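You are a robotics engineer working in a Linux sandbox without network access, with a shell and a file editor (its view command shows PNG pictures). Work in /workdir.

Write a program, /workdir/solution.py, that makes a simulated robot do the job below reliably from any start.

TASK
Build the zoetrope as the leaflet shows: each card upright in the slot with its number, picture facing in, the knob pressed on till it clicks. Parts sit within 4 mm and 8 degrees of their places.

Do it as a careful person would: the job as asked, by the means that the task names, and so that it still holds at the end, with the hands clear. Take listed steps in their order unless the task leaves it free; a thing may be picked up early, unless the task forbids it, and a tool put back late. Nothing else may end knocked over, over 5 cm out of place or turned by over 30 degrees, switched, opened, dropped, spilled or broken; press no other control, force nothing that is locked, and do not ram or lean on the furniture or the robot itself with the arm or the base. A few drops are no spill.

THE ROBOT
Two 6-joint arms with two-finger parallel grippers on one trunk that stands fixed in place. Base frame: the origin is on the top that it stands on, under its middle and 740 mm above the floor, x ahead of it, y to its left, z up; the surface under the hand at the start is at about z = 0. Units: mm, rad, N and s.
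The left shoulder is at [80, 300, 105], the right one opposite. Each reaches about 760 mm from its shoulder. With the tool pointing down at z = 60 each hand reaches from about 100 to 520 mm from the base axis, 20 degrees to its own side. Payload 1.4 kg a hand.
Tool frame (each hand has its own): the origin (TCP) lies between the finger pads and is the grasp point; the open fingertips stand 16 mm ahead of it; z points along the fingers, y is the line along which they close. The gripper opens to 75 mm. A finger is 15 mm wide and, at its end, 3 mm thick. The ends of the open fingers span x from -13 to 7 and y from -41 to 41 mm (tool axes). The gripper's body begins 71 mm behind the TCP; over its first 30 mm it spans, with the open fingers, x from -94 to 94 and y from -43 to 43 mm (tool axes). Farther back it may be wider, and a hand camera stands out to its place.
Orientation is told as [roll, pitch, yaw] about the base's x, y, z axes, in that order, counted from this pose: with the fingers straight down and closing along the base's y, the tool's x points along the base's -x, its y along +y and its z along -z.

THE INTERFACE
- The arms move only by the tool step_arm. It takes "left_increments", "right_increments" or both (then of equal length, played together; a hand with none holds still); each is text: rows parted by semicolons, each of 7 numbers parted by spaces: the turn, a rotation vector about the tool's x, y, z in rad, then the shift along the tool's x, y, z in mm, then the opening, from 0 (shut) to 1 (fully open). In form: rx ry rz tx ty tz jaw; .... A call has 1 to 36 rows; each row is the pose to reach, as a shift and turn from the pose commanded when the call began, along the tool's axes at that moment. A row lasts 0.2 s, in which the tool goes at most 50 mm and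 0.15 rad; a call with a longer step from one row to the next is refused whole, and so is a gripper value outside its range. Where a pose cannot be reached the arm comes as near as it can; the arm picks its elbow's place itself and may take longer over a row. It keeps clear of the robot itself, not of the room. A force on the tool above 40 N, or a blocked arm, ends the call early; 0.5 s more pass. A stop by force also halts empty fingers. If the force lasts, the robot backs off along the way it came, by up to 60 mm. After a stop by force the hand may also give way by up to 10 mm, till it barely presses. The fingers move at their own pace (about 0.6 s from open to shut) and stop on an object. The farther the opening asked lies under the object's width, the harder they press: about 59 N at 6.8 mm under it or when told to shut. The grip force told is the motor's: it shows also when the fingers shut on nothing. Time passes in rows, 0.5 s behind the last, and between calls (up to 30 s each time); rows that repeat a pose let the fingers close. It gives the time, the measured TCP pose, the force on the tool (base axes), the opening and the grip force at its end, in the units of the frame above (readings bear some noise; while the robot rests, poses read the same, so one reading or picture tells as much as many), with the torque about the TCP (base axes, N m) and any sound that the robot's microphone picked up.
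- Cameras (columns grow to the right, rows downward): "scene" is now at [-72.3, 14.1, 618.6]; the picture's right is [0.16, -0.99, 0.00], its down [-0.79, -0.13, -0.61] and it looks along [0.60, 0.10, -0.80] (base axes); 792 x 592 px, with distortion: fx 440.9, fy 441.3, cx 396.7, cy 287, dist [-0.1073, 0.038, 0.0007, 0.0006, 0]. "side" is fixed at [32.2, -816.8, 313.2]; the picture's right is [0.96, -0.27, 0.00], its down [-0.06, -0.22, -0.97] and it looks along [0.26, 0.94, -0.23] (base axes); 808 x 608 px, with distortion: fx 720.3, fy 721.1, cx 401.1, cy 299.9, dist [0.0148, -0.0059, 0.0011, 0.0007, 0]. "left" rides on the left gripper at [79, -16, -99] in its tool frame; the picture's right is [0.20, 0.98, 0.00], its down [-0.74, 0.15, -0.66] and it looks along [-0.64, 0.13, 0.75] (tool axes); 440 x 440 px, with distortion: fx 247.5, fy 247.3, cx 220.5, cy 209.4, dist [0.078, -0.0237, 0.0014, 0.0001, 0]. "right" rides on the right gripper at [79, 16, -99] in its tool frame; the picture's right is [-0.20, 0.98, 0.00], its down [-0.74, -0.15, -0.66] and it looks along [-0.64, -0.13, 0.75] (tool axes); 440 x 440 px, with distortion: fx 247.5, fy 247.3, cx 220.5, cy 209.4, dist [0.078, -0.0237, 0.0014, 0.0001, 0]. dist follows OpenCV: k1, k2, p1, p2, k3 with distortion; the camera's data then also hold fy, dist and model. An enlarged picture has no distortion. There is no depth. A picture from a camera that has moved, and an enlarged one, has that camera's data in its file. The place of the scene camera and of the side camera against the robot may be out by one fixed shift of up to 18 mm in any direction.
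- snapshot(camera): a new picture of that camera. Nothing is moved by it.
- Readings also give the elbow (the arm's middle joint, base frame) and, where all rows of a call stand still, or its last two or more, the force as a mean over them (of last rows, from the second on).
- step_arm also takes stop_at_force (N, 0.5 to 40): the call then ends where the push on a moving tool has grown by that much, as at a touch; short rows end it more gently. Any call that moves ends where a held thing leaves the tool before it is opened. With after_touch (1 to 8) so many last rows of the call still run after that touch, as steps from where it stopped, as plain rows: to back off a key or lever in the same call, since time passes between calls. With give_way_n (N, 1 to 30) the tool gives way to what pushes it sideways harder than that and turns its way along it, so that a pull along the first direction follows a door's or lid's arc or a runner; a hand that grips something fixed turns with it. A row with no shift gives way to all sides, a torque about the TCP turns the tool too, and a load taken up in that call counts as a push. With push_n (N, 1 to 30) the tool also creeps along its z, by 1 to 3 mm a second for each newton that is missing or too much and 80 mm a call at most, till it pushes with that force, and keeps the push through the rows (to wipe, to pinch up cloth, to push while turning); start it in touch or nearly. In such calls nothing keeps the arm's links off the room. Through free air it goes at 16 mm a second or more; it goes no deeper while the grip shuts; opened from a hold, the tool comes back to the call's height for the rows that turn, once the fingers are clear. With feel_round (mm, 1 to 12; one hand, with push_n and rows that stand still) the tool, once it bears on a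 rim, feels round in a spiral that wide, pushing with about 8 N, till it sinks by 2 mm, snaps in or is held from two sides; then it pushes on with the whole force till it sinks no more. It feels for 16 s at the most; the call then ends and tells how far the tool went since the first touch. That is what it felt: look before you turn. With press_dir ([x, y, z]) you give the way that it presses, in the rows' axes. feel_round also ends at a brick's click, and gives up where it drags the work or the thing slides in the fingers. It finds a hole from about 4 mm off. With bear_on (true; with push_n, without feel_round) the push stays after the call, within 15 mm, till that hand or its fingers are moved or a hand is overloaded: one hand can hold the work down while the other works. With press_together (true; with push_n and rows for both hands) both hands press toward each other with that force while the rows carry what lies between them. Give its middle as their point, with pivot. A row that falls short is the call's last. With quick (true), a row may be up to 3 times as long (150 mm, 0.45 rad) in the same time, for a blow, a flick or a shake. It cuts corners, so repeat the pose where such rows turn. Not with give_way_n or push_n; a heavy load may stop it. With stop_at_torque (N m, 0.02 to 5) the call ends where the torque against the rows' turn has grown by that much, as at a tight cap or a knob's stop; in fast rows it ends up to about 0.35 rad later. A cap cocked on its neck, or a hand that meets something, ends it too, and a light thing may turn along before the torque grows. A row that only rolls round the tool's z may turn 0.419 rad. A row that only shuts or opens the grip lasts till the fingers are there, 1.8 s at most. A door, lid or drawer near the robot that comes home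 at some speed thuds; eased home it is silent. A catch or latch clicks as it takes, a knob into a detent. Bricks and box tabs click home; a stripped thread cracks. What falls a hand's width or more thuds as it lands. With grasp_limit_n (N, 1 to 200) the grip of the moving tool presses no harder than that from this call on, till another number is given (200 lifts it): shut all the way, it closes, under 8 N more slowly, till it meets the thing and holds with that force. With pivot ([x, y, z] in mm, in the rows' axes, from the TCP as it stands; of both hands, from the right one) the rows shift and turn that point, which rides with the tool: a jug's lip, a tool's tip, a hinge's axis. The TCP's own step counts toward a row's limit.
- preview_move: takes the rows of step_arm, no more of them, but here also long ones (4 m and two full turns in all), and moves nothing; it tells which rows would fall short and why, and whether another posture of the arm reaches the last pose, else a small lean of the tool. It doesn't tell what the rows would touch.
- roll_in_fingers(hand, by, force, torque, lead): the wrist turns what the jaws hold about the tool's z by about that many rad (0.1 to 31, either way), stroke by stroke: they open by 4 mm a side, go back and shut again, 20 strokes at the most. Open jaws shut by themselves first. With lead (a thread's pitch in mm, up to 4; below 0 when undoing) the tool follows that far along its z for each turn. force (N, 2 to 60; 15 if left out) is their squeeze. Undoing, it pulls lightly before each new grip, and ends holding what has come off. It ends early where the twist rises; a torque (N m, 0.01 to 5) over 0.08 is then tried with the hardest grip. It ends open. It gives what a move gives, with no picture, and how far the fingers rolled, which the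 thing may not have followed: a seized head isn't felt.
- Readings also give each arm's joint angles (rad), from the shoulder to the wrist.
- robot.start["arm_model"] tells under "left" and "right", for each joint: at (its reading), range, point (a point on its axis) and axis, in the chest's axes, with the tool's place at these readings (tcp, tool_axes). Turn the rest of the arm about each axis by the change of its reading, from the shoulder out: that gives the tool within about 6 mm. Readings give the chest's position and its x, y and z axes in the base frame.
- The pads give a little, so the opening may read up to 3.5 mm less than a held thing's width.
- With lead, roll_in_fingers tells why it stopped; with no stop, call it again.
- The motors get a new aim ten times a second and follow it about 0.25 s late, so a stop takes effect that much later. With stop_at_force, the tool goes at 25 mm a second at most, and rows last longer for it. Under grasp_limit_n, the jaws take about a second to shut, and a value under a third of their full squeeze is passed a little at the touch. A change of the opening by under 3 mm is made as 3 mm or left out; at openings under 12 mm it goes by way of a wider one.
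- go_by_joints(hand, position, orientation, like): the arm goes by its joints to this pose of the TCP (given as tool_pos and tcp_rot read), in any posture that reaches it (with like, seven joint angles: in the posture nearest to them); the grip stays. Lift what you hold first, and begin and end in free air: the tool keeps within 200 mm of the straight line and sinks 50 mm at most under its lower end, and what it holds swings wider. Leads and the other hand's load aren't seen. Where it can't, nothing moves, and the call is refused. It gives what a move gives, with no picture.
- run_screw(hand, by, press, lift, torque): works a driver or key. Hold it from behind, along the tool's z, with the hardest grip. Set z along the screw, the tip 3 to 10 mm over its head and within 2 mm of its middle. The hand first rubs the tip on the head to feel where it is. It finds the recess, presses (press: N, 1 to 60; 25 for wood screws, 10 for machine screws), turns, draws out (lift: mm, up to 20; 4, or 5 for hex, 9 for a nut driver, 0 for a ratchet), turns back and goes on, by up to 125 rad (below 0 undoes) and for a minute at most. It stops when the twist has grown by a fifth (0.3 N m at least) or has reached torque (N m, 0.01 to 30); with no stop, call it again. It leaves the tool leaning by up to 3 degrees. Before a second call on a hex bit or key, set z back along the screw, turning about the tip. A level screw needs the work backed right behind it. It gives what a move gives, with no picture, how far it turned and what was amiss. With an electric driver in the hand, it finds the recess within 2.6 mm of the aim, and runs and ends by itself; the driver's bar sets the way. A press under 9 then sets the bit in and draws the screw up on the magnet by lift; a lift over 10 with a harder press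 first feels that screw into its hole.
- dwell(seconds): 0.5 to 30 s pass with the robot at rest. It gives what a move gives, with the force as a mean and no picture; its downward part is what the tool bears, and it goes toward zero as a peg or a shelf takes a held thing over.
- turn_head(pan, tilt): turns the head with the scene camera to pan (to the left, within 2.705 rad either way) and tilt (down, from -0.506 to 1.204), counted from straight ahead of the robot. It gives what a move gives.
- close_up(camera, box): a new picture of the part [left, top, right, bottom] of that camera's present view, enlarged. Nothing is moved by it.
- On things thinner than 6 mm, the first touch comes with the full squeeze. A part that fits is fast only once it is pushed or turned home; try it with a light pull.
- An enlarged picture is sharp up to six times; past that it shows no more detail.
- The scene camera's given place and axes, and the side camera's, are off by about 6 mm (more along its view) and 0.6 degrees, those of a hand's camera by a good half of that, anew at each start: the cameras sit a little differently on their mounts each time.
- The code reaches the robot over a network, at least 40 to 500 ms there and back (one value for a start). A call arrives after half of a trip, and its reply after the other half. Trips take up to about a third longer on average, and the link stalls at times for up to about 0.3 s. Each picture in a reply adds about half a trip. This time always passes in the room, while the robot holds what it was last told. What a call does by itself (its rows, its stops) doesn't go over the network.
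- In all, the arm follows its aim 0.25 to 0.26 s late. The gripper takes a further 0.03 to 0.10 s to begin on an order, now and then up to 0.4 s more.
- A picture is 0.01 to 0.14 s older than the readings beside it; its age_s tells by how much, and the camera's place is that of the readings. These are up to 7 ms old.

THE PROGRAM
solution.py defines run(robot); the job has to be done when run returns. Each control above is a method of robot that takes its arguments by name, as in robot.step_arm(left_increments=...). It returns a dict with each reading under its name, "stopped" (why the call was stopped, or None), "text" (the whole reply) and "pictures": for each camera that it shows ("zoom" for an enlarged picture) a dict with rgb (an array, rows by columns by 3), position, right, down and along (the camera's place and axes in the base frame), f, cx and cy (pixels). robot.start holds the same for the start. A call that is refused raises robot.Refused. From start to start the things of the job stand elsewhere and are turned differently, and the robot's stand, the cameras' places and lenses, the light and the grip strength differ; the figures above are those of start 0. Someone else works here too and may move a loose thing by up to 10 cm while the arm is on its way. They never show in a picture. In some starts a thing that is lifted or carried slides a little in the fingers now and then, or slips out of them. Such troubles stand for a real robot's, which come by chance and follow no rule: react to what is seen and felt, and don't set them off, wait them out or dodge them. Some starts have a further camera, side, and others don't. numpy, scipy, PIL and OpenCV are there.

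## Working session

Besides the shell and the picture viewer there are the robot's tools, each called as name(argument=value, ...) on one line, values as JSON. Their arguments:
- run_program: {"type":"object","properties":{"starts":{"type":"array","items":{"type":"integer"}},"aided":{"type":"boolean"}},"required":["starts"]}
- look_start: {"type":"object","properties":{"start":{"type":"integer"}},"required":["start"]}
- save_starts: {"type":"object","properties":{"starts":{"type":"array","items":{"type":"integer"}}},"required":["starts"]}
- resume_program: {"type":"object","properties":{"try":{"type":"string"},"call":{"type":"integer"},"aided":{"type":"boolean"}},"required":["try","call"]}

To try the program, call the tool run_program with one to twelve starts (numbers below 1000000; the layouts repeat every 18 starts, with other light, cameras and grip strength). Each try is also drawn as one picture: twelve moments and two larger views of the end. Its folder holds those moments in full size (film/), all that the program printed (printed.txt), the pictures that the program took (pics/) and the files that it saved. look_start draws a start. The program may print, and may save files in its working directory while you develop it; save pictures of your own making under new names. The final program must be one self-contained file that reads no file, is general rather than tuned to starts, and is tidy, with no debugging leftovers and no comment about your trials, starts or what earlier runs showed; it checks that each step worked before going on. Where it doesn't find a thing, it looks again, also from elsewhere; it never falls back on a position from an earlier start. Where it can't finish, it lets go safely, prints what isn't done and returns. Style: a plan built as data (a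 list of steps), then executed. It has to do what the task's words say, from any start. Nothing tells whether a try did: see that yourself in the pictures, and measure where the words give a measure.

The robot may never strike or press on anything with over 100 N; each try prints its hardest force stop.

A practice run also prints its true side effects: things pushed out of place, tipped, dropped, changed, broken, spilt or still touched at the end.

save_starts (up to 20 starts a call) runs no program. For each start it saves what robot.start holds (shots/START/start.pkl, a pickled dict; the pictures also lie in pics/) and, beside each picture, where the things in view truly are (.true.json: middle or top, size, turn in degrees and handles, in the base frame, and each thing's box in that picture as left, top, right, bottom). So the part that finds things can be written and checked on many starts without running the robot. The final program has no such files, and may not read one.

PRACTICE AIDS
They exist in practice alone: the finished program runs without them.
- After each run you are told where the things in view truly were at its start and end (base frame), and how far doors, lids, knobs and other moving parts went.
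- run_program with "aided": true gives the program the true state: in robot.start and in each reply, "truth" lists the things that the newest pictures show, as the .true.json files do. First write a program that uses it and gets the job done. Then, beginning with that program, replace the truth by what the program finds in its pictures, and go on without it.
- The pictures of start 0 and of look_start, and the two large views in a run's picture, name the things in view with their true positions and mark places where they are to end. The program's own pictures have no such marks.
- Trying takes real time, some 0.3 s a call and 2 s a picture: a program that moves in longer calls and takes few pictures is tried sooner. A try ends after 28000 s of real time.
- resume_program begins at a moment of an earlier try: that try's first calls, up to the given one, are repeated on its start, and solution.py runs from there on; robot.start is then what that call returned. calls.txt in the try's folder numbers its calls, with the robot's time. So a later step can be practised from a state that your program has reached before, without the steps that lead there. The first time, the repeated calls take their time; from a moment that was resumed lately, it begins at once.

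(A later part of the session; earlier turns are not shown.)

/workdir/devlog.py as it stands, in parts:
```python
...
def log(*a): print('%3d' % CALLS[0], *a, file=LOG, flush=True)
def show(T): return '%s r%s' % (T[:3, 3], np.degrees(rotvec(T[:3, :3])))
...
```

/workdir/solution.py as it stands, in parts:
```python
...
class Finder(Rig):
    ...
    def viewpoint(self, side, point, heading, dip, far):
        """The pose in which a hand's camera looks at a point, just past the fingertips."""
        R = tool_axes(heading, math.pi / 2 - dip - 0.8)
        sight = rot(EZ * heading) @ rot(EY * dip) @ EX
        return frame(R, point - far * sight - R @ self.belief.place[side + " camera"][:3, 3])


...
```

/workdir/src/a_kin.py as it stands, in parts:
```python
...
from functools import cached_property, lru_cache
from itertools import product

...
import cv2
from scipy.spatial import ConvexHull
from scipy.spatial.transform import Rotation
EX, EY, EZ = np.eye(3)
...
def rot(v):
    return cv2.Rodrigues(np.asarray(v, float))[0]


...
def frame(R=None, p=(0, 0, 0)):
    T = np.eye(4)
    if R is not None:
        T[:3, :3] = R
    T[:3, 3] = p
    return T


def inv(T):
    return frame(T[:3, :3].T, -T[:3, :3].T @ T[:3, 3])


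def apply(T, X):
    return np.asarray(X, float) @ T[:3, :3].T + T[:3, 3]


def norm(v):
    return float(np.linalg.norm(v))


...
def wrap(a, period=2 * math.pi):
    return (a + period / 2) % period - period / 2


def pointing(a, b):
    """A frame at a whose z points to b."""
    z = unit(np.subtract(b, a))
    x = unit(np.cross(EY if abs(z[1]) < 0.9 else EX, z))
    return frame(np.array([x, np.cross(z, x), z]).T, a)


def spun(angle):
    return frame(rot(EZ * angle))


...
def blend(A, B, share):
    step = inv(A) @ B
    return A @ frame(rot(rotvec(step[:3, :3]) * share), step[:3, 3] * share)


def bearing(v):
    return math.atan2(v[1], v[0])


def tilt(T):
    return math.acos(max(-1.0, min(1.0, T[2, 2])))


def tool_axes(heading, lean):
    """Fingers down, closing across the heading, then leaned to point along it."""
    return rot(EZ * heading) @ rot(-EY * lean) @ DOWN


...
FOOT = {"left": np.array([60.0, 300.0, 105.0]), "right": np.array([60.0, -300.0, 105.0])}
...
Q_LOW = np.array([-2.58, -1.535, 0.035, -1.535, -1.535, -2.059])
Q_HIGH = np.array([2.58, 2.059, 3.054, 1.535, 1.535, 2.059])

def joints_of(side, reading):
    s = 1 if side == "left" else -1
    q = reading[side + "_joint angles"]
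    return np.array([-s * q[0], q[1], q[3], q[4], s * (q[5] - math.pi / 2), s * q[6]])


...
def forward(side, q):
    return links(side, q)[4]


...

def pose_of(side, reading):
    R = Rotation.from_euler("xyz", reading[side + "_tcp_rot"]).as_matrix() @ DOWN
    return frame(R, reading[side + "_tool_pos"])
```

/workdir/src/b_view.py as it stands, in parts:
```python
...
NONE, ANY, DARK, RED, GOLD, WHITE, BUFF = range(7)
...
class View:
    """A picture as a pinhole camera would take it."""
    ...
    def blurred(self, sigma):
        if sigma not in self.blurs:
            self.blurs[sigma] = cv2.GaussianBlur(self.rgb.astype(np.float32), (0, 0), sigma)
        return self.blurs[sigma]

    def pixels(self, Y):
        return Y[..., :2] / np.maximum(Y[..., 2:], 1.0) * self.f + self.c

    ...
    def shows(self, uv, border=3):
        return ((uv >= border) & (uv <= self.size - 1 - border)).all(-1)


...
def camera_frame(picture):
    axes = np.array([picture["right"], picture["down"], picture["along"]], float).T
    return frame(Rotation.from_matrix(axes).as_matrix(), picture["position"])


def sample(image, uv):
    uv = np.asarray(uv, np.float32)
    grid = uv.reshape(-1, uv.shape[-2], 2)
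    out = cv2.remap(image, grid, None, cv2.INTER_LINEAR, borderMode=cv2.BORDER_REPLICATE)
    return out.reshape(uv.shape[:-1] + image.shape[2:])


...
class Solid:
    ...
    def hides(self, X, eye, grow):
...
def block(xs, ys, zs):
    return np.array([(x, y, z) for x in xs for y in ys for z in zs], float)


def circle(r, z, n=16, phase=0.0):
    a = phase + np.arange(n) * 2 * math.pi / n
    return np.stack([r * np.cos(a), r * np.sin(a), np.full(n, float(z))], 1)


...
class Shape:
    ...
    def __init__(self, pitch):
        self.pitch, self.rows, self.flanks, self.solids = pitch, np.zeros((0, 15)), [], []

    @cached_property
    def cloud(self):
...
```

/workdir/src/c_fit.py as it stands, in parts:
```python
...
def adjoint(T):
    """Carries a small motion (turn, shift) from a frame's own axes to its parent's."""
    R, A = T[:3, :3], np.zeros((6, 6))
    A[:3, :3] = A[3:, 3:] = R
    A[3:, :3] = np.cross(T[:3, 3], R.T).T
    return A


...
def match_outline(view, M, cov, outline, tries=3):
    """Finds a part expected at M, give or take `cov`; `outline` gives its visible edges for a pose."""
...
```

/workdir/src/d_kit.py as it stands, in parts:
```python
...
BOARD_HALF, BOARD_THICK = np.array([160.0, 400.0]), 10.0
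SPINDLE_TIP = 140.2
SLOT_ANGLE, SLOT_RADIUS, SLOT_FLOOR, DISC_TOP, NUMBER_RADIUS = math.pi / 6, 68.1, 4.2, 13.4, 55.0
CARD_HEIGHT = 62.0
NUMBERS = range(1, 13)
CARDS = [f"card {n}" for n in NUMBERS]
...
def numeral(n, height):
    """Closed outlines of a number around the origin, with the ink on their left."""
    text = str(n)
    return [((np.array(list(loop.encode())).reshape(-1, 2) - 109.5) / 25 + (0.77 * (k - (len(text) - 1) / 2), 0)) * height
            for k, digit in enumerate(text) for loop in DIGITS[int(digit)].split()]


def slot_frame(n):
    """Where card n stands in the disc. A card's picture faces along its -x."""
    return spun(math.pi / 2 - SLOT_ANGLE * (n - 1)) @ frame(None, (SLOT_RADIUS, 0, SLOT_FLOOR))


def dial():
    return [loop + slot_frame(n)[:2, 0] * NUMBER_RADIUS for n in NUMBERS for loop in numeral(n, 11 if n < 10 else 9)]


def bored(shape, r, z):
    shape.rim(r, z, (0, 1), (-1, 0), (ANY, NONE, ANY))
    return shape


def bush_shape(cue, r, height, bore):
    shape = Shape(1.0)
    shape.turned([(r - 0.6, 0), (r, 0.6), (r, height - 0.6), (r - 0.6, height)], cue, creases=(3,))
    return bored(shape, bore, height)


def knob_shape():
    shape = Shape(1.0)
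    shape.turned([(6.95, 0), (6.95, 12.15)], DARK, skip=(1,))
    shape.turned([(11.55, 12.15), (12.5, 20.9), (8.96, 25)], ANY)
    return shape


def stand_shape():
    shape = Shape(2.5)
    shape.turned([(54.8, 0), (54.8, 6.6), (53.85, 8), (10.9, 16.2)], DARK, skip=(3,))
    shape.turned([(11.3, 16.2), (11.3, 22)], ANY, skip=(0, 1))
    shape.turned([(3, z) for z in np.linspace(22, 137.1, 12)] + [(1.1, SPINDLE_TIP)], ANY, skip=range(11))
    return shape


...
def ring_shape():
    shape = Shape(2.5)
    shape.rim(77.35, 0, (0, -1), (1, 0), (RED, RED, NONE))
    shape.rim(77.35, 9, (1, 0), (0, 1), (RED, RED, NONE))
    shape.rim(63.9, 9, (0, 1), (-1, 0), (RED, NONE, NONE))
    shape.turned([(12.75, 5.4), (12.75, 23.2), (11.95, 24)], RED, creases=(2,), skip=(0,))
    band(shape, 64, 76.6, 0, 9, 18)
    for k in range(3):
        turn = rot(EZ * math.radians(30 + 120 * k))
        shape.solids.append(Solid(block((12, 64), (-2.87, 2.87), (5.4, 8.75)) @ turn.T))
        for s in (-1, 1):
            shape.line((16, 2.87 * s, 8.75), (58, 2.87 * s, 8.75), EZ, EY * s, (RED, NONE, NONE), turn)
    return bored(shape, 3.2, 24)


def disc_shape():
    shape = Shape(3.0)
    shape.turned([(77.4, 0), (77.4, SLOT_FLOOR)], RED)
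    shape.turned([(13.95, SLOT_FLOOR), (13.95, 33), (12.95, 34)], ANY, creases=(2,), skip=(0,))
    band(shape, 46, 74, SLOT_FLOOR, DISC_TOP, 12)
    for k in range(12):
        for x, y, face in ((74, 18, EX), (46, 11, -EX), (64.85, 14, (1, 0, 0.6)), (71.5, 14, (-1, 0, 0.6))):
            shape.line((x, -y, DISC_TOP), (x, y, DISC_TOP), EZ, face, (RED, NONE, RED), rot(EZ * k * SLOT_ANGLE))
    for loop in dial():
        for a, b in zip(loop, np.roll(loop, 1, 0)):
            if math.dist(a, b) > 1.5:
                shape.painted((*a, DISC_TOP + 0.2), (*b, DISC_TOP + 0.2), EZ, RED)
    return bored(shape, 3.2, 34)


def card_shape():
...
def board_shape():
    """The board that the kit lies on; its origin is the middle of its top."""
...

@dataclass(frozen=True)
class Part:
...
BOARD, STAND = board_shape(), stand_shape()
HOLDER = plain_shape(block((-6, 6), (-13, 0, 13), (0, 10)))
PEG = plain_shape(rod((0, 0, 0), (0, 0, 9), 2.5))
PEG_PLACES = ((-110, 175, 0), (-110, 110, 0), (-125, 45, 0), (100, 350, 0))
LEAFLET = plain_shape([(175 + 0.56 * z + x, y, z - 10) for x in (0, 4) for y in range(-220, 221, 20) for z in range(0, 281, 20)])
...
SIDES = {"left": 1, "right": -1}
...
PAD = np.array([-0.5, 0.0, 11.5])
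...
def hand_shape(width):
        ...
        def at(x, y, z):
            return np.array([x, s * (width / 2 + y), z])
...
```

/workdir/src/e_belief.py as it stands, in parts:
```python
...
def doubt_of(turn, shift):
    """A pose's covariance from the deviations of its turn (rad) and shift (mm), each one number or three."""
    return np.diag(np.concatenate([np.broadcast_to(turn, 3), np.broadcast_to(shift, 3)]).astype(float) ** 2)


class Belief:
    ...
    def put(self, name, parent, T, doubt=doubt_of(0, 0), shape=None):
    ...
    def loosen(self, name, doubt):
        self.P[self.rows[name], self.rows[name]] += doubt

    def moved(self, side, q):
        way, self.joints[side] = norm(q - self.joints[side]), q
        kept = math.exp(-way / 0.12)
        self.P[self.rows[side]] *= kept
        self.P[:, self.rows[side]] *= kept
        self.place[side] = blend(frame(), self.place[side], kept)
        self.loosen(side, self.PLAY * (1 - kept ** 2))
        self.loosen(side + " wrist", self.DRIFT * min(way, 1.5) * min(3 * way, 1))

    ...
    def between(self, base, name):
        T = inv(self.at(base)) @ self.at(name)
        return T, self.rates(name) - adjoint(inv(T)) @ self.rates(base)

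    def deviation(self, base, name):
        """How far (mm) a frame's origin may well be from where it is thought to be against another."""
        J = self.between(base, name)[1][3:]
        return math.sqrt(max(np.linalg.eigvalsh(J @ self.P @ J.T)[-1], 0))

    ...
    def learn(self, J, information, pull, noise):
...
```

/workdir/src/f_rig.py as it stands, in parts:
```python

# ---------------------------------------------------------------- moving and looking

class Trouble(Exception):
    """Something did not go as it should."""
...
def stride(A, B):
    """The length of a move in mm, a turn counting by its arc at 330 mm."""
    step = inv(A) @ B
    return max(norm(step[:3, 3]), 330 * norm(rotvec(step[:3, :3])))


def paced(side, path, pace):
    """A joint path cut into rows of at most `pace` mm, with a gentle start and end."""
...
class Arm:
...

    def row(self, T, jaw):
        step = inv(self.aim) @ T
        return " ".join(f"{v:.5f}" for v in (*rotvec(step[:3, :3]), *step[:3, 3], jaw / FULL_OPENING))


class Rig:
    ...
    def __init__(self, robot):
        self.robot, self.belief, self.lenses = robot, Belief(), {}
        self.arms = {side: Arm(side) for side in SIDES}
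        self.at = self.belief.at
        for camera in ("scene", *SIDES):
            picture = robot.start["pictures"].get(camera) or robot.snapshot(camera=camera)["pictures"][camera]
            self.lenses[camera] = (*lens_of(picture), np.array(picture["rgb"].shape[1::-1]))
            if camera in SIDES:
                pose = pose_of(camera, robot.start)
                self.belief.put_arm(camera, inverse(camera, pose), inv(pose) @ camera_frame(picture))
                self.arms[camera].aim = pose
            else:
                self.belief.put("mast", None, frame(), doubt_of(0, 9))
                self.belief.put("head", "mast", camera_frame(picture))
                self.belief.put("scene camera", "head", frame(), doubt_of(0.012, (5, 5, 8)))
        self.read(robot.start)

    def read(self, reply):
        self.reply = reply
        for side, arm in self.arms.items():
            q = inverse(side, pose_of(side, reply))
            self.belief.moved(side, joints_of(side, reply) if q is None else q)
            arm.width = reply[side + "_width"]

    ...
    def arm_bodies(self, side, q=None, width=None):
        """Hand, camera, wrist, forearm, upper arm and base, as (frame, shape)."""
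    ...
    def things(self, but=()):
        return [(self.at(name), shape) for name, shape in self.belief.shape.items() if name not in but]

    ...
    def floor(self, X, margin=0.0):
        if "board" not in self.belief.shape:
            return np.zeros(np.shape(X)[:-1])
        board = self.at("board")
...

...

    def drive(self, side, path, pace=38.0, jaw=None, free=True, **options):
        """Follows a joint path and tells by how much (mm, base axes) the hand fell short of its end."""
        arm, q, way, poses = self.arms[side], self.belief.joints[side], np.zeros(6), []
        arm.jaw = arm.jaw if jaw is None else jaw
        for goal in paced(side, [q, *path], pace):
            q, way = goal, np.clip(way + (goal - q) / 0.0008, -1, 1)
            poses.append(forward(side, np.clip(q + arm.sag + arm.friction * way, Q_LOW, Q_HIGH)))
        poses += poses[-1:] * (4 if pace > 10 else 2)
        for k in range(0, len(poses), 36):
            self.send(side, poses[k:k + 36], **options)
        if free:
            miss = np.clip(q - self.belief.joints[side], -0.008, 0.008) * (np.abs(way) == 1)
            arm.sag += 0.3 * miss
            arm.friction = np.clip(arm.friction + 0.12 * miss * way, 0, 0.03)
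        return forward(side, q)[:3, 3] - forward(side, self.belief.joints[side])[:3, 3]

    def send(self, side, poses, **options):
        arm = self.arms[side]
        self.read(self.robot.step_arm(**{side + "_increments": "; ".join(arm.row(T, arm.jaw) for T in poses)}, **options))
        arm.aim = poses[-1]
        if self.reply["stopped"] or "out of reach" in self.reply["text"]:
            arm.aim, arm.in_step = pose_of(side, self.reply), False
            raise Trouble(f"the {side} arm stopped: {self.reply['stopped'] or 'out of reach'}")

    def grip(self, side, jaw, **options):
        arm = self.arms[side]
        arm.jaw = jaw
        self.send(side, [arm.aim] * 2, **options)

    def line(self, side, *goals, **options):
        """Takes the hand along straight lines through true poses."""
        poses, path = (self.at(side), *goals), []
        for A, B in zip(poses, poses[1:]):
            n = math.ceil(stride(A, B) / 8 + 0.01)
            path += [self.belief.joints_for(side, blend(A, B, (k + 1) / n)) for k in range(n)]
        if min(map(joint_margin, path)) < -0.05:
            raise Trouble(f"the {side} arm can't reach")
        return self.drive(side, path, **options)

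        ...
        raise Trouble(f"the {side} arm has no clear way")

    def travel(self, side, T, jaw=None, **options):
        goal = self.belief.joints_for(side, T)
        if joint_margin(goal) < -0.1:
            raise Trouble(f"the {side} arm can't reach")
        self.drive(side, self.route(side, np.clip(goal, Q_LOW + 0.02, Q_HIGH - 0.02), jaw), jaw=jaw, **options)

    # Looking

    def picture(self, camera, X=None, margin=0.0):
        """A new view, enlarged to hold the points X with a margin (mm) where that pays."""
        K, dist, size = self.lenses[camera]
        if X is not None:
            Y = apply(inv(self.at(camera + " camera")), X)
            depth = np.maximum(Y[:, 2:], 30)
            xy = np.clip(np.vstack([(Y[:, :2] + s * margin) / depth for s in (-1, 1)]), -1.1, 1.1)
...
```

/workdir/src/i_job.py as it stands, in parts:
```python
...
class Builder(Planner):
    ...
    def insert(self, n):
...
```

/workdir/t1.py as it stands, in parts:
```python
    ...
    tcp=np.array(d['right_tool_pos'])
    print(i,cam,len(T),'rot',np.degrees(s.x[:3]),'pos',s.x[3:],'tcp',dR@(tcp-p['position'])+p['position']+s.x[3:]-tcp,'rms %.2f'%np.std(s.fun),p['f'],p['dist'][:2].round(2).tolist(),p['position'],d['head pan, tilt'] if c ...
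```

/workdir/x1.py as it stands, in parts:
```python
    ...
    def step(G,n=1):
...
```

View /workdir/v/a.jpg

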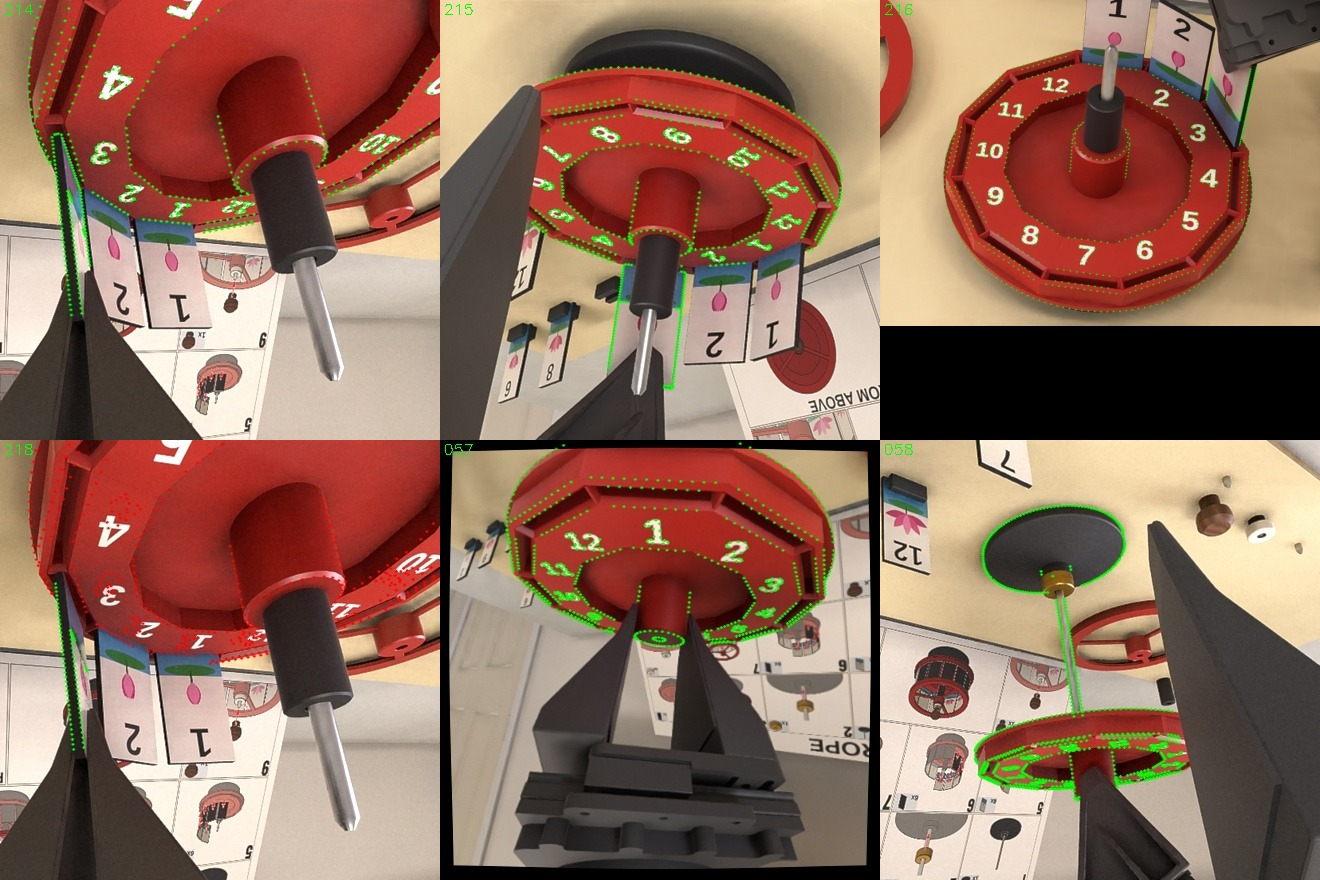

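```bash
cd /workdir && python3 - <<'E'
s=open('src/a_kin.py').read()
s=s.replace("from scipy.spatial import ConvexHull","from scipy.optimize import linear_sum_assignment\nfrom scipy.spatial import ConvexHull")
s=s.replace('''

def joints_of(''','''STIFFNESS = np.array([80, 80, 80, 10, 10, 10]) * 1000.0     # N mm a radian
LATENESS = np.array([0, 0, 0, 0.47, 0.47, 0.47])            # rows by which the wrist trails the rest


def joints_of(''')
s=s.replace('''def pose_of(''','''def give(side, q, point, force):
    """How far beyond q the joints have to aim for a point of the tool to push with a force."""
    here = apply(forward(side, q), point)
    return np.array([(apply(forward(side, q + 1e-4 * axis), point) - here) @ force for axis in np.eye(6)]) / 1e-4 / STIFFNESS


def pose_of(''')
open('src/a_kin.py','w').write(s)

s=open('src/b_view.py').read()
s=s.replace("pitch, np.zeros((0, 15)), [], []\n","pitch, np.zeros((0, 15)), [], []\n        self.pattern = None\n")
open('src/b_view.py','w').write(s)

s=open('src/c_fit.py').read()
s=s.rstrip()+'''


def pattern_turn(view, M, pattern, visible):
    """The turn about its axis that lays a red part's pattern on the picture, and how well it fits then (0..1)."""
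    X, pale = pattern
    uv = view.pixels(apply(M, X))
    seen = view.shows(uv) & visible(M, X.reshape(-1, 3)).reshape(pale.shape)
    if seen.mean() < 0.2:
        return 0.0, 0.0
    rgb = sample(view.blurred(0.8), uv) + 4
    shade = rgb[..., 1] / (rgb[..., 0] + rgb[..., 1])
    shade = (shade - shade[seen].mean()) * seen

    def slide(a, b):
        return np.fft.irfft(np.fft.rfft(a) * np.fft.rfft(b).conj()).sum(0)

    spread = slide(seen, pale ** 2) - slide(seen, pale) ** 2 / seen.sum()
    fit = slide(shade, pale) / np.sqrt((shade ** 2).sum() * np.maximum(spread, 0.3 * spread.max()) + 1e-9)
    return wrap(2 * math.pi * fit.argmax() / len(fit)), float(fit.max())
'''
open('src/c_fit.py','w').write(s)

s=open('src/d_kit.py').read()
s=s.replace("68.1, 4.2, 13.4, 55.0","68.1, 3.2, 13.4, 55.0").replace("(77.4, SLOT_FLOOR)]","(77.4, 4)]")
s=s.replace('''def slot_frame(''','''def inked(loops, xy):
    """How much of each point (x, y) closed outlines cover, 0 to 1."""
    sheet = np.zeros((800, 800), np.uint8)
    cv2.fillPoly(sheet, [np.round(loop * 5 + 400).astype(np.int32) for loop in loops], 255)
    return sample(cv2.GaussianBlur(sheet, (0, 0), 2.5), xy * 5 + 400) / np.float32(255)


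def slot_frame(''')
s=s.replace('''    return bored(shape, 3.2, 24)''','''    X = np.array([circle(r, 7.5, 360) for r in range(24, 54, 3)])
    spoke = block((0, 70), (-3.2, 3.2), (0,))[[0, 1, 3, 2]]
    shape.pattern = X, 1 - inked([apply(spun(math.radians(a)), spoke)[:, :2] for a in (30, 150, 270)], X[..., :2])
    return bored(shape, 3.2, 24)''')
s=s.replace('''    return bored(shape, 3.2, 34)''','''    X = np.array([circle(r, DISC_TOP, 360) for r in range(48, 63)])
    shape.pattern = X, inked(dial(), X[..., :2])
    return bored(shape, 3.2, 34)''')
a=s.index('@dataclass(frozen=True)'); b=s.index('HOLDER =')
s=s[:a]+'''# Bounds on a colour, as logarithms against the table's: brightness, red over green, green over blue.
BLACKISH = ((-9, -0.75), (-0.22, 0.24), (-0.3, 0.45))
REDDISH = ((-9, 0), (0.62, 9), (-0.3, 0.6))
GOLDEN = ((-1.5, 9), (-0.12, 0.48), (0.42, 9))
BROWNISH = ((-9, -0.5), (0.2, 0.8), (0.02, 0.65))
WHITISH = ((-0.3, 9), (-0.15, 0.15), (-0.15, 0.16))
BLUISH = ((-2.2, 0.1), (-9, -0.17), (-0.6, 0.3))


@dataclass(frozen=True)
class Part:
    shape: Shape
    colour: tuple
    patch: float            # width of its coloured patch, seen from above
    width: float            # across the grip
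    grip: float             # height of the grip over the foot
    height: float
    seat: float = 0.0       # height of the foot over the stand's, once built in
    reversible: bool = False
    recess: float = 0.0     # height of the bore's mouth over the foot
    weight: float = 0.1
    period: float = 2 * math.pi


PARTS = {
    "stand": Part(stand_shape(), BLACKISH, 100, 6, 0, SPINDLE_TIP),
    "collar": Part(bush_shape(GOLD, 11.85, 12, 3.5), GOLDEN, 22, 23.8, 9, 12, seat=26, reversible=True, weight=0.3),
    "disc": Part(disc_shape(), REDDISH, 140, 28, 22, 34, seat=38, weight=1.5),
    "sleeve": Part(bush_shape(DARK, 8.92, 32.8, 3.2), BLACKISH, 22, 18, 19, 32.8, seat=72, reversible=True),
    "ring": Part(ring_shape(), REDDISH, 150, 25.6, 19.5, 24, seat=100, recess=5.4, weight=0.6, period=2 * math.pi / 3),
    "washer": Part(bush_shape(WHITE, 9.92, 7, 3.3), WHITISH, 18, 20, 5, 7, seat=124, reversible=True),
    "knob": Part(knob_shape(), BROWNISH, 24, 25, 19.5, 25, seat=131),
    **dict.fromkeys(CARDS, Part(card_shape(), BLUISH, 22, 3, 51, CARD_HEIGHT)),
}
BOARD = board_shape()
'''+s[b:]
open('src/d_kit.py','w').write(s)

s=open('src/f_rig.py').read()
a=s.index('    def drive('); b=s.index('    def send(')
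s=s[:a]+'''    def drive(self, side, path, pace=34.0, jaw=None, free=True, rest=None, press=0.0):
        """Follows a joint path, making up for the joints' friction, lateness and load; at its end it may press down (N)."""
        arm, way, poses = self.arms[side], np.zeros(6), []
        arm.jaw = arm.jaw if jaw is None else jaw
        rows = paced(side, [self.belief.joints[side], *path], pace)
        rest = (3 if pace > 10 else 1) if rest is None else rest
        rows = np.vstack([self.belief.joints[side], rows] + [rows[-1]] * (rest + 1))
        weight = PARTS[arm.held].weight if arm.held else 0.0
        for before, q, after in zip(rows, rows[1:], rows[2:]):
            way = np.clip(way + (q - before) / 0.0008, -1, 1)
            load = give(side, q, PAD, EZ * (weight - press * (q == before).all()))
            aim = q + arm.sag + arm.friction * way + LATENESS * (after - before) / 2 + load
            poses.append(forward(side, np.clip(aim, Q_LOW, Q_HIGH)))
        self.send(side, poses)
        if free:
            miss = np.clip(rows[-1] - self.belief.joints[side], -0.008, 0.008) * (np.abs(way) == 1)
            arm.sag += 0.3 * miss
            arm.friction = np.clip(arm.friction + 0.12 * miss * way, 0, 0.03)

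'''+s[b:]
a=s.index('    def send('); b=s.index('    def grip(')
s=s[:a]+'''    def send(self, side, poses, **options):
        arm, rows = self.arms[side], []
        for A, B in zip([arm.aim, *poses], poses):
            n = math.ceil(stride(A, B) / 48 + 1e-6)
            rows += [blend(A, B, (k + 1) / n) for k in range(n)]
        while rows:
            call, rows = rows[:36], rows[36:]
            self.read(self.robot.step_arm(**{side + "_increments": "; ".join(map(arm.row, call))}, **options))
            arm.aim = call[-1]
            if self.reply["stopped"] or "out of reach" in self.reply["text"]:
                arm.aim, arm.in_step = pose_of(side, self.reply), False
                raise Trouble(f"the {side} arm stopped: {self.reply['stopped'] or 'out of reach'}")

'''+s[b:]
s=s.replace("def row(self, T, jaw):","def row(self, T):").replace("*step[:3, 3], jaw / FULL","*step[:3, 3], self.jaw / FULL")
s=s.replace("        return self.drive(side, path, **options)","        self.drive(side, path, **options)")
s=s[:s.index('    # Looking')].rstrip()+'\n'
s=s.replace("# ---------------------------------------------------------------- moving and looking","# ---------------------------------------------------------------- moving")
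open('src/f_rig.py','w').write(s)
E
cat > src/g_eyes.py <<'E'


# ---------------------------------------------------------------- keeping known things in sight

class Eyes(Rig):
    """Takes pictures and corrects the belief by the outlines that they show."""

    def picture(self, camera, X=None, margin=0.0):
        """A new view, enlarged to hold the points X with a margin (mm) where that pays."""
        K, dist, size = self.lenses[camera]
        if X is not None:
            Y = apply(inv(self.at(camera + " camera")), X)
            depth = np.maximum(Y[:, 2:], 30)
            xy = np.clip(np.vstack([(Y[:, :2] + s * margin) / depth for s in (-1, 1)]), -1.1, 1.1)
            uv = cv2.projectPoints(np.insert(xy, 2, 1, axis=1), np.zeros(3), np.zeros(3), K, dist)[0][:, 0].clip(0, size)
            half = size * max(1 / 6, (np.ptp(uv, axis=0) / size).max()) / 2
            if half[0] < 0.45 * size[0]:
                middle = np.clip((uv.min(0) + uv.max(0)) / 2, half, size - half)
                box = [int(v) for v in (*(middle - half), *(middle + half))]
                return View(self.robot.close_up(camera=camera, box=box)["pictures"]["zoom"], camera)
        return View(self.robot.snapshot(camera=camera)["pictures"][camera], camera)

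    def screens(self, camera, name=None):
        """All that may hide a thing from a camera, as (frame in the camera's, shape, margin)."""
        screens = [(T, body, 1.0) for T, body in self.things((name, "board"))]
        for side in SIDES:
            hand, *rest = self.arm_bodies(side)
            screens += [(*hand, 1.0 if side in (camera, self.belief.parent.get(name)) else 4.0)] * (name != side)
            screens += [(*body, 4.0) for body in rest[2 * (side == camera):]]
        eye = inv(self.at(camera + " camera"))
        return [(eye @ T, body, grow) for T, body, grow in screens]

    def visibility(self, camera, name, shape):
        """A function that tells which points of a thing, at a pose in the camera's frame, nothing else hides."""
        screens = self.screens(camera, name)
        middles = np.array([apply(T, body.middle) for T, body, _ in screens])
        radii = np.array([body.radius + grow + shape.radius for _, body, grow in screens])

        def visible(M, P):
            aim, seen = apply(M, shape.middle), np.ones(len(P), bool)
            apart = np.linalg.norm(middles - np.clip(middles @ aim / (aim @ aim), 0, 1)[:, None] * aim, axis=1)
            for T, body, grow in (screens[k] for k in np.flatnonzero(apart < radii)):
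                X, eye = apply(inv(T) @ M, P), inv(T)[:3, 3]
                for solid in body.solids:
                    seen &= ~solid.hides(X, eye, grow)
            return seen
        return visible

    def match(self, view, name, shape, guesses=(np.eye(4),), slack=0):
        """The best match of a thing's outline from some guessed moves of it, with that guess and the match's noise."""
        M, J = self.belief.between(view.camera + " camera", name)
        visible, options = self.visibility(view.camera, name, shape), []

        def outline(pose):
            edges = shape.outline(inv(pose)[:3, 3])
            seen = visible(pose, edges[0])
            return [column[seen] for column in edges]

        for guess in guesses:
            eye, size = inv(M @ guess)[:3, 3], min(shape.radius, 80)
            far, A, rates = math.dist(eye, shape.middle), adjoint(pointing(shape.middle, eye)), adjoint(inv(guess)) @ J
            noise = A @ doubt_of(0.002 + 0.12 / size, (0.08 + far / 4000, 0.08 + far / 4000, 0.2 + 0.14 * far / size)) @ A.T
            found = match_outline(view, M @ guess, rates @ self.belief.P @ rates.T + noise + slack, outline)
            if found and found.count >= 16 and found.surprise < 40:
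                options.append((found, guess, noise))
        return max(options, key=lambda option: option[0].merit, default=(None, None, None))

    def adopt(self, view, name, found, guess, noise, slack=0):
        self.belief.shift(name, guess, slack)
        self.belief.learn(self.belief.between(view.camera + " camera", name)[1], found.information, found.pull, noise)

    def leeway(self, name):
        """How a part may have moved unnoticed: some guesses, and the doubt about each."""
        parent = self.belief.parent[name]
        if parent in SIDES:
            pads = inv(self.belief.place[name]) @ frame(None, PAD)
            guesses = [pads @ frame(rot(EY * turn)) @ inv(pads) for turn in (0, -0.15, 0.15, -0.33, 0.33)]
            return guesses, adjoint(pads) @ doubt_of((0.03, 0.07, 0.03), (5, 0.5, 5)) @ adjoint(pads).T
        if parent == "stand":
            return [frame()], doubt_of((0.02, 0.02, 0.03), (0.5, 0.5, 8))
        if parent == "disc":
            return [frame(rot(EX * turn)) for turn in (0, -0.2, 0.2)], doubt_of(0.06, (1, 2, 5))
        return [frame()], doubt_of(0.05, (8, 8, 2))

    def sight(self, view, name, least=0.36):
        """Corrects the belief by a thing's outline in a view; False if that isn't there."""
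        shape = hand_shape(self.arms[name].width) if name in SIDES else self.belief.shape[name]
        found, guess, noise = self.match(view, name, shape)
        slack, others = 0, []
        if found and shape.pattern:
            turn, fit = pattern_turn(view, found.M, shape.pattern, self.visibility(view.camera, name, shape))
            turn = wrap(turn, PARTS[name].period)
            if fit > 0.5 and abs(turn) > 0.025:
                others.append(([spun(turn + found.step[2])], doubt_of((0, 0, 0.03), 0)))
        if name in PARTS and name != "stand" and not (found and found.score > least + 0.15 and found.surprise < 14):
            others.append(self.leeway(name))
        for guesses, doubt in others:
            second = self.match(view, name, shape, guesses, doubt)
            if second[0] and second[0].merit > max(least + 0.1, found.merit + 0.02 if found else 0):
                (found, guess, noise), slack = second, doubt
        if not found or found.score < least:
            return False
        self.adopt(view, name, found, guess, noise, slack)
        return True

    def look(self, camera, *names, frame_by=None):
        """Takes one picture of some things and gives the names of those that it shows."""
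        X = np.vstack([apply(self.at(name), self.belief.shape[name].cloud) for name in names]) if frame_by is None else frame_by
        view = self.picture(camera, X, 8 + 3 * max(self.belief.deviation(camera + " camera", name) for name in names))
        return [name for name in names if self.sight(view, name)]
E
cat > src/g_find.py <<'E'


# ---------------------------------------------------------------- finding things

CELL = 2.5
TABLE = np.stack(np.meshgrid(np.arange(-60, 700, CELL), np.arange(-800, 800, CELL), 0.0, indexing="ij"), -1)[:, :, 0]


def likeness(tones, colour):
    low, high = np.transpose(colour)
    return np.clip(np.minimum(tones - low, high - tones) / 0.1 + 0.5, 0, 1).prod(-1)


def attitudes(name):
    """Groups of ways in which a part may lie, the likeliest group first, each with its doubt (rad)."""
    around = [rot(EZ * k * math.pi / 6) for k in range(12)]
    if name in CARDS:
        flat = [turn @ rot(EY * s * math.pi / 2) for turn in around for s in (-1, 1)]
        return [([around[0], around[1], around[-1]], (0.01, 0.03, 0.2)), (flat, (0.2, 0.08, 0.08))]
    if PARTS[name].patch > 50:
        return [([np.eye(3)], (0.003, 0.003, 0.02))] + [([np.eye(3)], (0.12, 0.12, 0.02))] * (name != "stand")
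    aslant = [turn @ rot(EY * 0.5) for turn in around[::2]]
    lying = [turn @ rot(EY * (math.pi / 2 if PARTS[name].reversible else 1.25)) for turn in around]
    return [([np.eye(3)], 0.015), (aslant + lying, (0.22, 0.22, 0.01))]


def numeral_fits(view, M):
    """How well each of the numbers fits the face of a card at M."""
    y, z = np.meshgrid(np.arange(-14.5, 14.6, 0.33), np.arange(-8.3, 8.4, 0.33))
    face = sample(view.blurred(0.8), view.pixels(apply(M, np.stack([0 * y - 1.5, -y, z + 52.5], -1)))).mean(-1)
    inks = (inked(numeral(n, 12), np.stack([y, z], -1)[4:-4, 4:-4]) for n in NUMBERS)
    return [float(cv2.matchTemplate(-face, ink, cv2.TM_CCOEFF_NORMED).max()) for ink in inks]


class Finder(Eyes):
    """Finds things by their colour in a wide view, and then by their outline in an enlarged one."""

    def park(self, side, **options):
        T = frame(tool_axes(0.9 * SIDES[side], 0.6), (230, 520 * SIDES[side], 260))
        if stride(T, self.at(side)) > 40:
            self.travel(side, T, **options)

    def viewpoint(self, side, point, heading, dip, far):
        """The pose in which a hand's camera looks at a point, just past the fingertips."""
        R = tool_axes(heading, math.pi / 2 - dip - 0.8)
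        sight = rot(EZ * heading) @ rot(EY * dip) @ EX
        return frame(R, point - far * sight - R @ self.belief.place[side + " camera"][:3, 3])

    def face(self, pan, dip=0.95):
        if math.dist((pan, dip), self.reply["head pan, tilt"]) > 0.2:
            self.read(self.robot.turn_head(pan=pan, tilt=dip))
            self.belief.place["head"] = camera_frame(self.robot.snapshot(camera="scene")["pictures"]["scene"])
            self.belief.loosen("scene camera", doubt_of(0.005, 1))

    def chart(self, camera):
        """A wide view's colours against the table's, and the mask of what nothing known covers."""
        view, eye = self.picture(camera), inv(self.at(camera + " camera"))
        for name in ("stand", "board"):
            if name in self.belief.shape and camera == "scene":
                self.sight(view, name, 0.5)
        free = np.ones(view.rgb.shape[:2], np.uint8)
        for T, shape, _ in self.screens(camera):
            for Y in (apply(T, solid.corners) for solid in shape.solids):
                if Y[:, 2].max() > 20:
                    cv2.fillConvexPoly(free, cv2.convexHull(view.pixels(Y).clip(-9999, 9999).astype(np.int32)), 0)
        free = cv2.erode(free, np.ones((3, 3))) * (view.rgb.max(-1) > 0)
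        logs = np.log(view.blurred(0.8) + 4) @ np.array([[0, 1, 0], [1, -1, 1], [0, 0, -1]], np.float32)
        X = TABLE[24:-40:4, 160:-160:4]
        uv = view.pixels(apply(eye, X))
        bare = view.shows(uv) & (sample(free, uv) > 0)
        bare &= self.floor(X, 15) == self.floor(X[0, 0]) if "board" in self.belief.shape else X[..., 0] < 140
        if bare.sum() > 60:
            self.greys[camera] = np.median(sample(logs, uv)[bare], 0)
        return view, logs - self.greys.get(camera, np.median(logs, (0, 1))), free

    def charts(self):
        """Charts from ever other places: the head as it is, the head turned, then the hands."""
        yield self.chart("scene")
        ahead = bearing(self.at("stand")[:3, 3]) if "stand" in self.belief.shape else 0.0
        for side in SIDES:
            self.park(side)
        for turn, dip in ((0, 0.95), (0.7, 0.95), (-0.7, 0.95), (0, 1.2)):
            self.face(ahead + turn, dip)
            yield self.chart("scene")
        for side in SIDES:
            for turn, reach in ((-1.1, 330), (-0.4, 450), (0.3, 450), (1.0, 330)):
                heading = turn * SIDES[side]
                point = FOOT[side] * (1, 1, 0) + rot(EZ * heading)[:, 0] * reach
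                self.travel(side, self.viewpoint(side, point, heading, 0.85, 380))
                yield self.chart(side)
            self.park(side)

    def spots(self, chart, name, count):
        """The places where a chart shows patches of a thing's colour and size, best first."""
        (view, tones, free), part = chart, PARTS[name]
        like = likeness(tones, part.colour)
        if name == "washer":
            blue = view.blurred(0.8)[..., 2]
            like *= np.clip(np.log((blue + 4) / (cv2.medianBlur(view.rgb[..., 2].copy(), 41) + 4.0)) / 0.15, 0, 1)
        if name in CARDS and name in self.built:
            like = np.maximum(like, likeness(tones, BLACKISH))
        eye = self.at(view.camera + " camera")
        X = TABLE + EZ * (self.floor(TABLE[0, 0]) + 18)
        uv = view.pixels(apply(inv(eye), X))
        like = sample((like * free).astype(np.float32), uv) * view.shows(uv)
        inner, outer = (2 * round(width / CELL / 2) + 1 for width in (part.patch, part.patch + 50))
        within = cv2.blur(like, (inner, inner))
        about = (cv2.blur(like, (outer, outer)) * outer ** 2 - within * inner ** 2) / (outer ** 2 - inner ** 2)
        worth = cv2.GaussianBlur(within - 1.3 * about, (0, 0), inner / 6)
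        places = []
        while len(places) < count and worth.max() > 0.07:
            row, column = np.unravel_index(worth.argmax(), worth.shape)
            places.append(X[row, column])
            cv2.circle(worth, (int(column), int(row)), inner // 2 + 8, 0, -1)
        return places

    def lay(self, name, R, spot, eye):
        """The pose of a part that lies in a given attitude on the line of sight through a spot."""
        shape = PARTS[name].shape
        mark = R @ (EZ * 14 if name in ("stand", *CARDS) else shape.middle)
        height = mark[2] - (shape.cloud @ R[2]).min()
        for _ in range(2):
            spot = eye + (spot - eye) * (self.floor(spot, 30 * (shape.radius > 60)) + height - eye[2]) / (spot - eye)[2]
        return frame(R, spot - mark)

    def examine(self, camera, name, spot):
        """Tries to find a thing at a spot in an enlarged view. Gives how well it fits (0..1), its pose and the view."""
        part, belief, eye = PARTS[name], self.belief, self.at(camera + " camera")
        view = self.picture(camera, apply(self.lay(name, np.eye(3), spot, eye[:3, 3]), part.shape.cloud), 35 + 25 * (name in self.built))
        best, visible = (0.0, None, view), self.visibility(camera, name, part.shape)
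        for group, turn in attitudes(name):
            poses = [self.lay(name, R, spot, eye[:3, 3]) for R in group]
            belief.put(name, camera + " camera", inv(eye) @ poses[0])
            doubt = doubt_of(turn, (4 + part.patch / 12,) * 2 + (3 if len(group) < 4 else 6,))
            found = self.match(view, name, part.shape, [inv(poses[0]) @ T for T in poses], doubt)[0]
            fit = 1.0
            for _ in range(2 if part.shape.pattern else 0):
                if found:
                    angle, fit = pattern_turn(view, found.M, part.shape.pattern, visible)
                    belief.put(name, camera + " camera", found.M @ spun(angle))
                    found = self.match(view, name, part.shape, slack=doubt_of(turn, 2))[0]
            if found and fit > 0.5 and found.count > 40 and found.merit > best[0] + 0.05:
                best = (found.merit, eye @ found.M, view)
            if best[0] > 0.8 and not part.shape.pattern:
                break
        return best

    def settle(self, name, T, view):
        """Enters a thing that was found at T into the belief."""
        shape = PARTS[name].shape
        X = apply(T, shape.cloud)
        level = tilt(T) < 0.06 and np.ptp(self.floor(X, -6)) + np.ptp(self.floor(X, 6)) == 0
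        if level:
            eye = self.at(view.camera + " camera")[:3, 3]
            T = frame(rot(EZ * bearing(T[:3, 0])), eye + (T[:3, 3] - eye) * (self.floor(X[0]) - eye[2]) / (T[2, 3] - eye[2]))
        turn = (0.004, 0.03 if name in CARDS else 0.004, 0.05)
        self.belief.put(name, "board", inv(self.at("board")) @ T, doubt_of(turn, (5, 5, 0.3)) if level and name != "washer" else doubt_of(0.05, 7), shape)
        self.sight(view, name)

    def search(self, name, charts):
        for chart in charts:
            best = (0.0,)
            for spot in self.spots(chart, name, 5):
                best = max(best, self.examine(chart[0].camera, name, spot), key=lambda option: option[0])
                if best[0] > (0.45 if name == "disc" else 0.72):
                    return best[1:]
            if best[0] > 0.55:
                return best[1:]
        raise Trouble(f"the {name} is nowhere to be seen")

    def find(self, name, *first):
        """Looks for a loose part afresh, in the charts given and then from elsewhere."""
        self.belief.shape.pop(name, None)
        self.settle(name, *self.search(name, chain(first, self.charts())))
        self.face(bearing(self.at("stand")[:3, 3]))

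    def find_board(self):
        belief = self.belief
        T, view = self.search("stand", self.charts())
        belief.put("board", None, frame(None, (*T[:2, 3], BOARD_THICK)), doubt_of((0.002, 0.002, 0.06), (15, 15, 2)), BOARD)
        belief.put("stand", "board", frame(), doubt_of(0.002, (3, 3, 0.2)), PARTS["stand"].shape)
        self.sight(view, "stand")
        self.face(bearing(T[:3, 3]))
        if "board" not in self.look("scene", "stand", "board"):
            raise Trouble("the board's edges don't show")
        belief.put("leaflet", "board", frame(), shape=LEAFLET)
        for k, place in enumerate(PEG_PLACES):
            belief.put(f"peg {k}", "board", frame(None, place), shape=PEG)

    def find_cards(self):
        """Finds the twelve cards and reads their numbers."""
        cards = []
        for chart in self.charts():
            for spot in self.spots(chart, CARDS[0], 18):
                if len(cards) < 12 and all(math.dist(spot[:2], T[:2, 3]) > 25 for T, _, _ in cards):
                    score, T, view = self.examine(chart[0].camera, CARDS[0], spot)
                    fits = numeral_fits(view, inv(self.at(view.camera + " camera")) @ T) if score > 0.45 else [0]
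                    if max(fits) > 0.6:
                        cards.append((T, view, fits))
            if len(cards) == 12:
                break
        else:
            raise Trouble(f"only {len(cards)} cards are to be seen")
        for (T, view, _), k in zip(cards, linear_sum_assignment([fits for _, _, fits in cards], maximize=True)[1]):
            self.settle(CARDS[k], T, view)
            self.belief.put(f"holder {k}", "board", self.belief.place[CARDS[k]], shape=HOLDER)
E
python3 - <<'E'
s=open('/workdir/src/e_belief.py').read()
s=s.replace('''    def moved(''','''    def shift(self, name, move, doubt=0):
        """Moves a frame along its own axes."""
        rows, A = self.rows[name], adjoint(inv(move))
        self.place[name] = self.place[name] @ move
        self.P[rows] = A @ self.P[rows]
        self.P[:, rows] = self.P[:, rows] @ A.T
        self.loosen(name, doubt)

    def moved(''')
open('/workdir/src/e_belief.py','w').write(s)
s=open('/workdir/src/a_kin.py').read()
s=s.replace("from itertools import product","from itertools import chain, product")
open('/workdir/src/a_kin.py','w').write(s)
E
```

```text
(no output)
```

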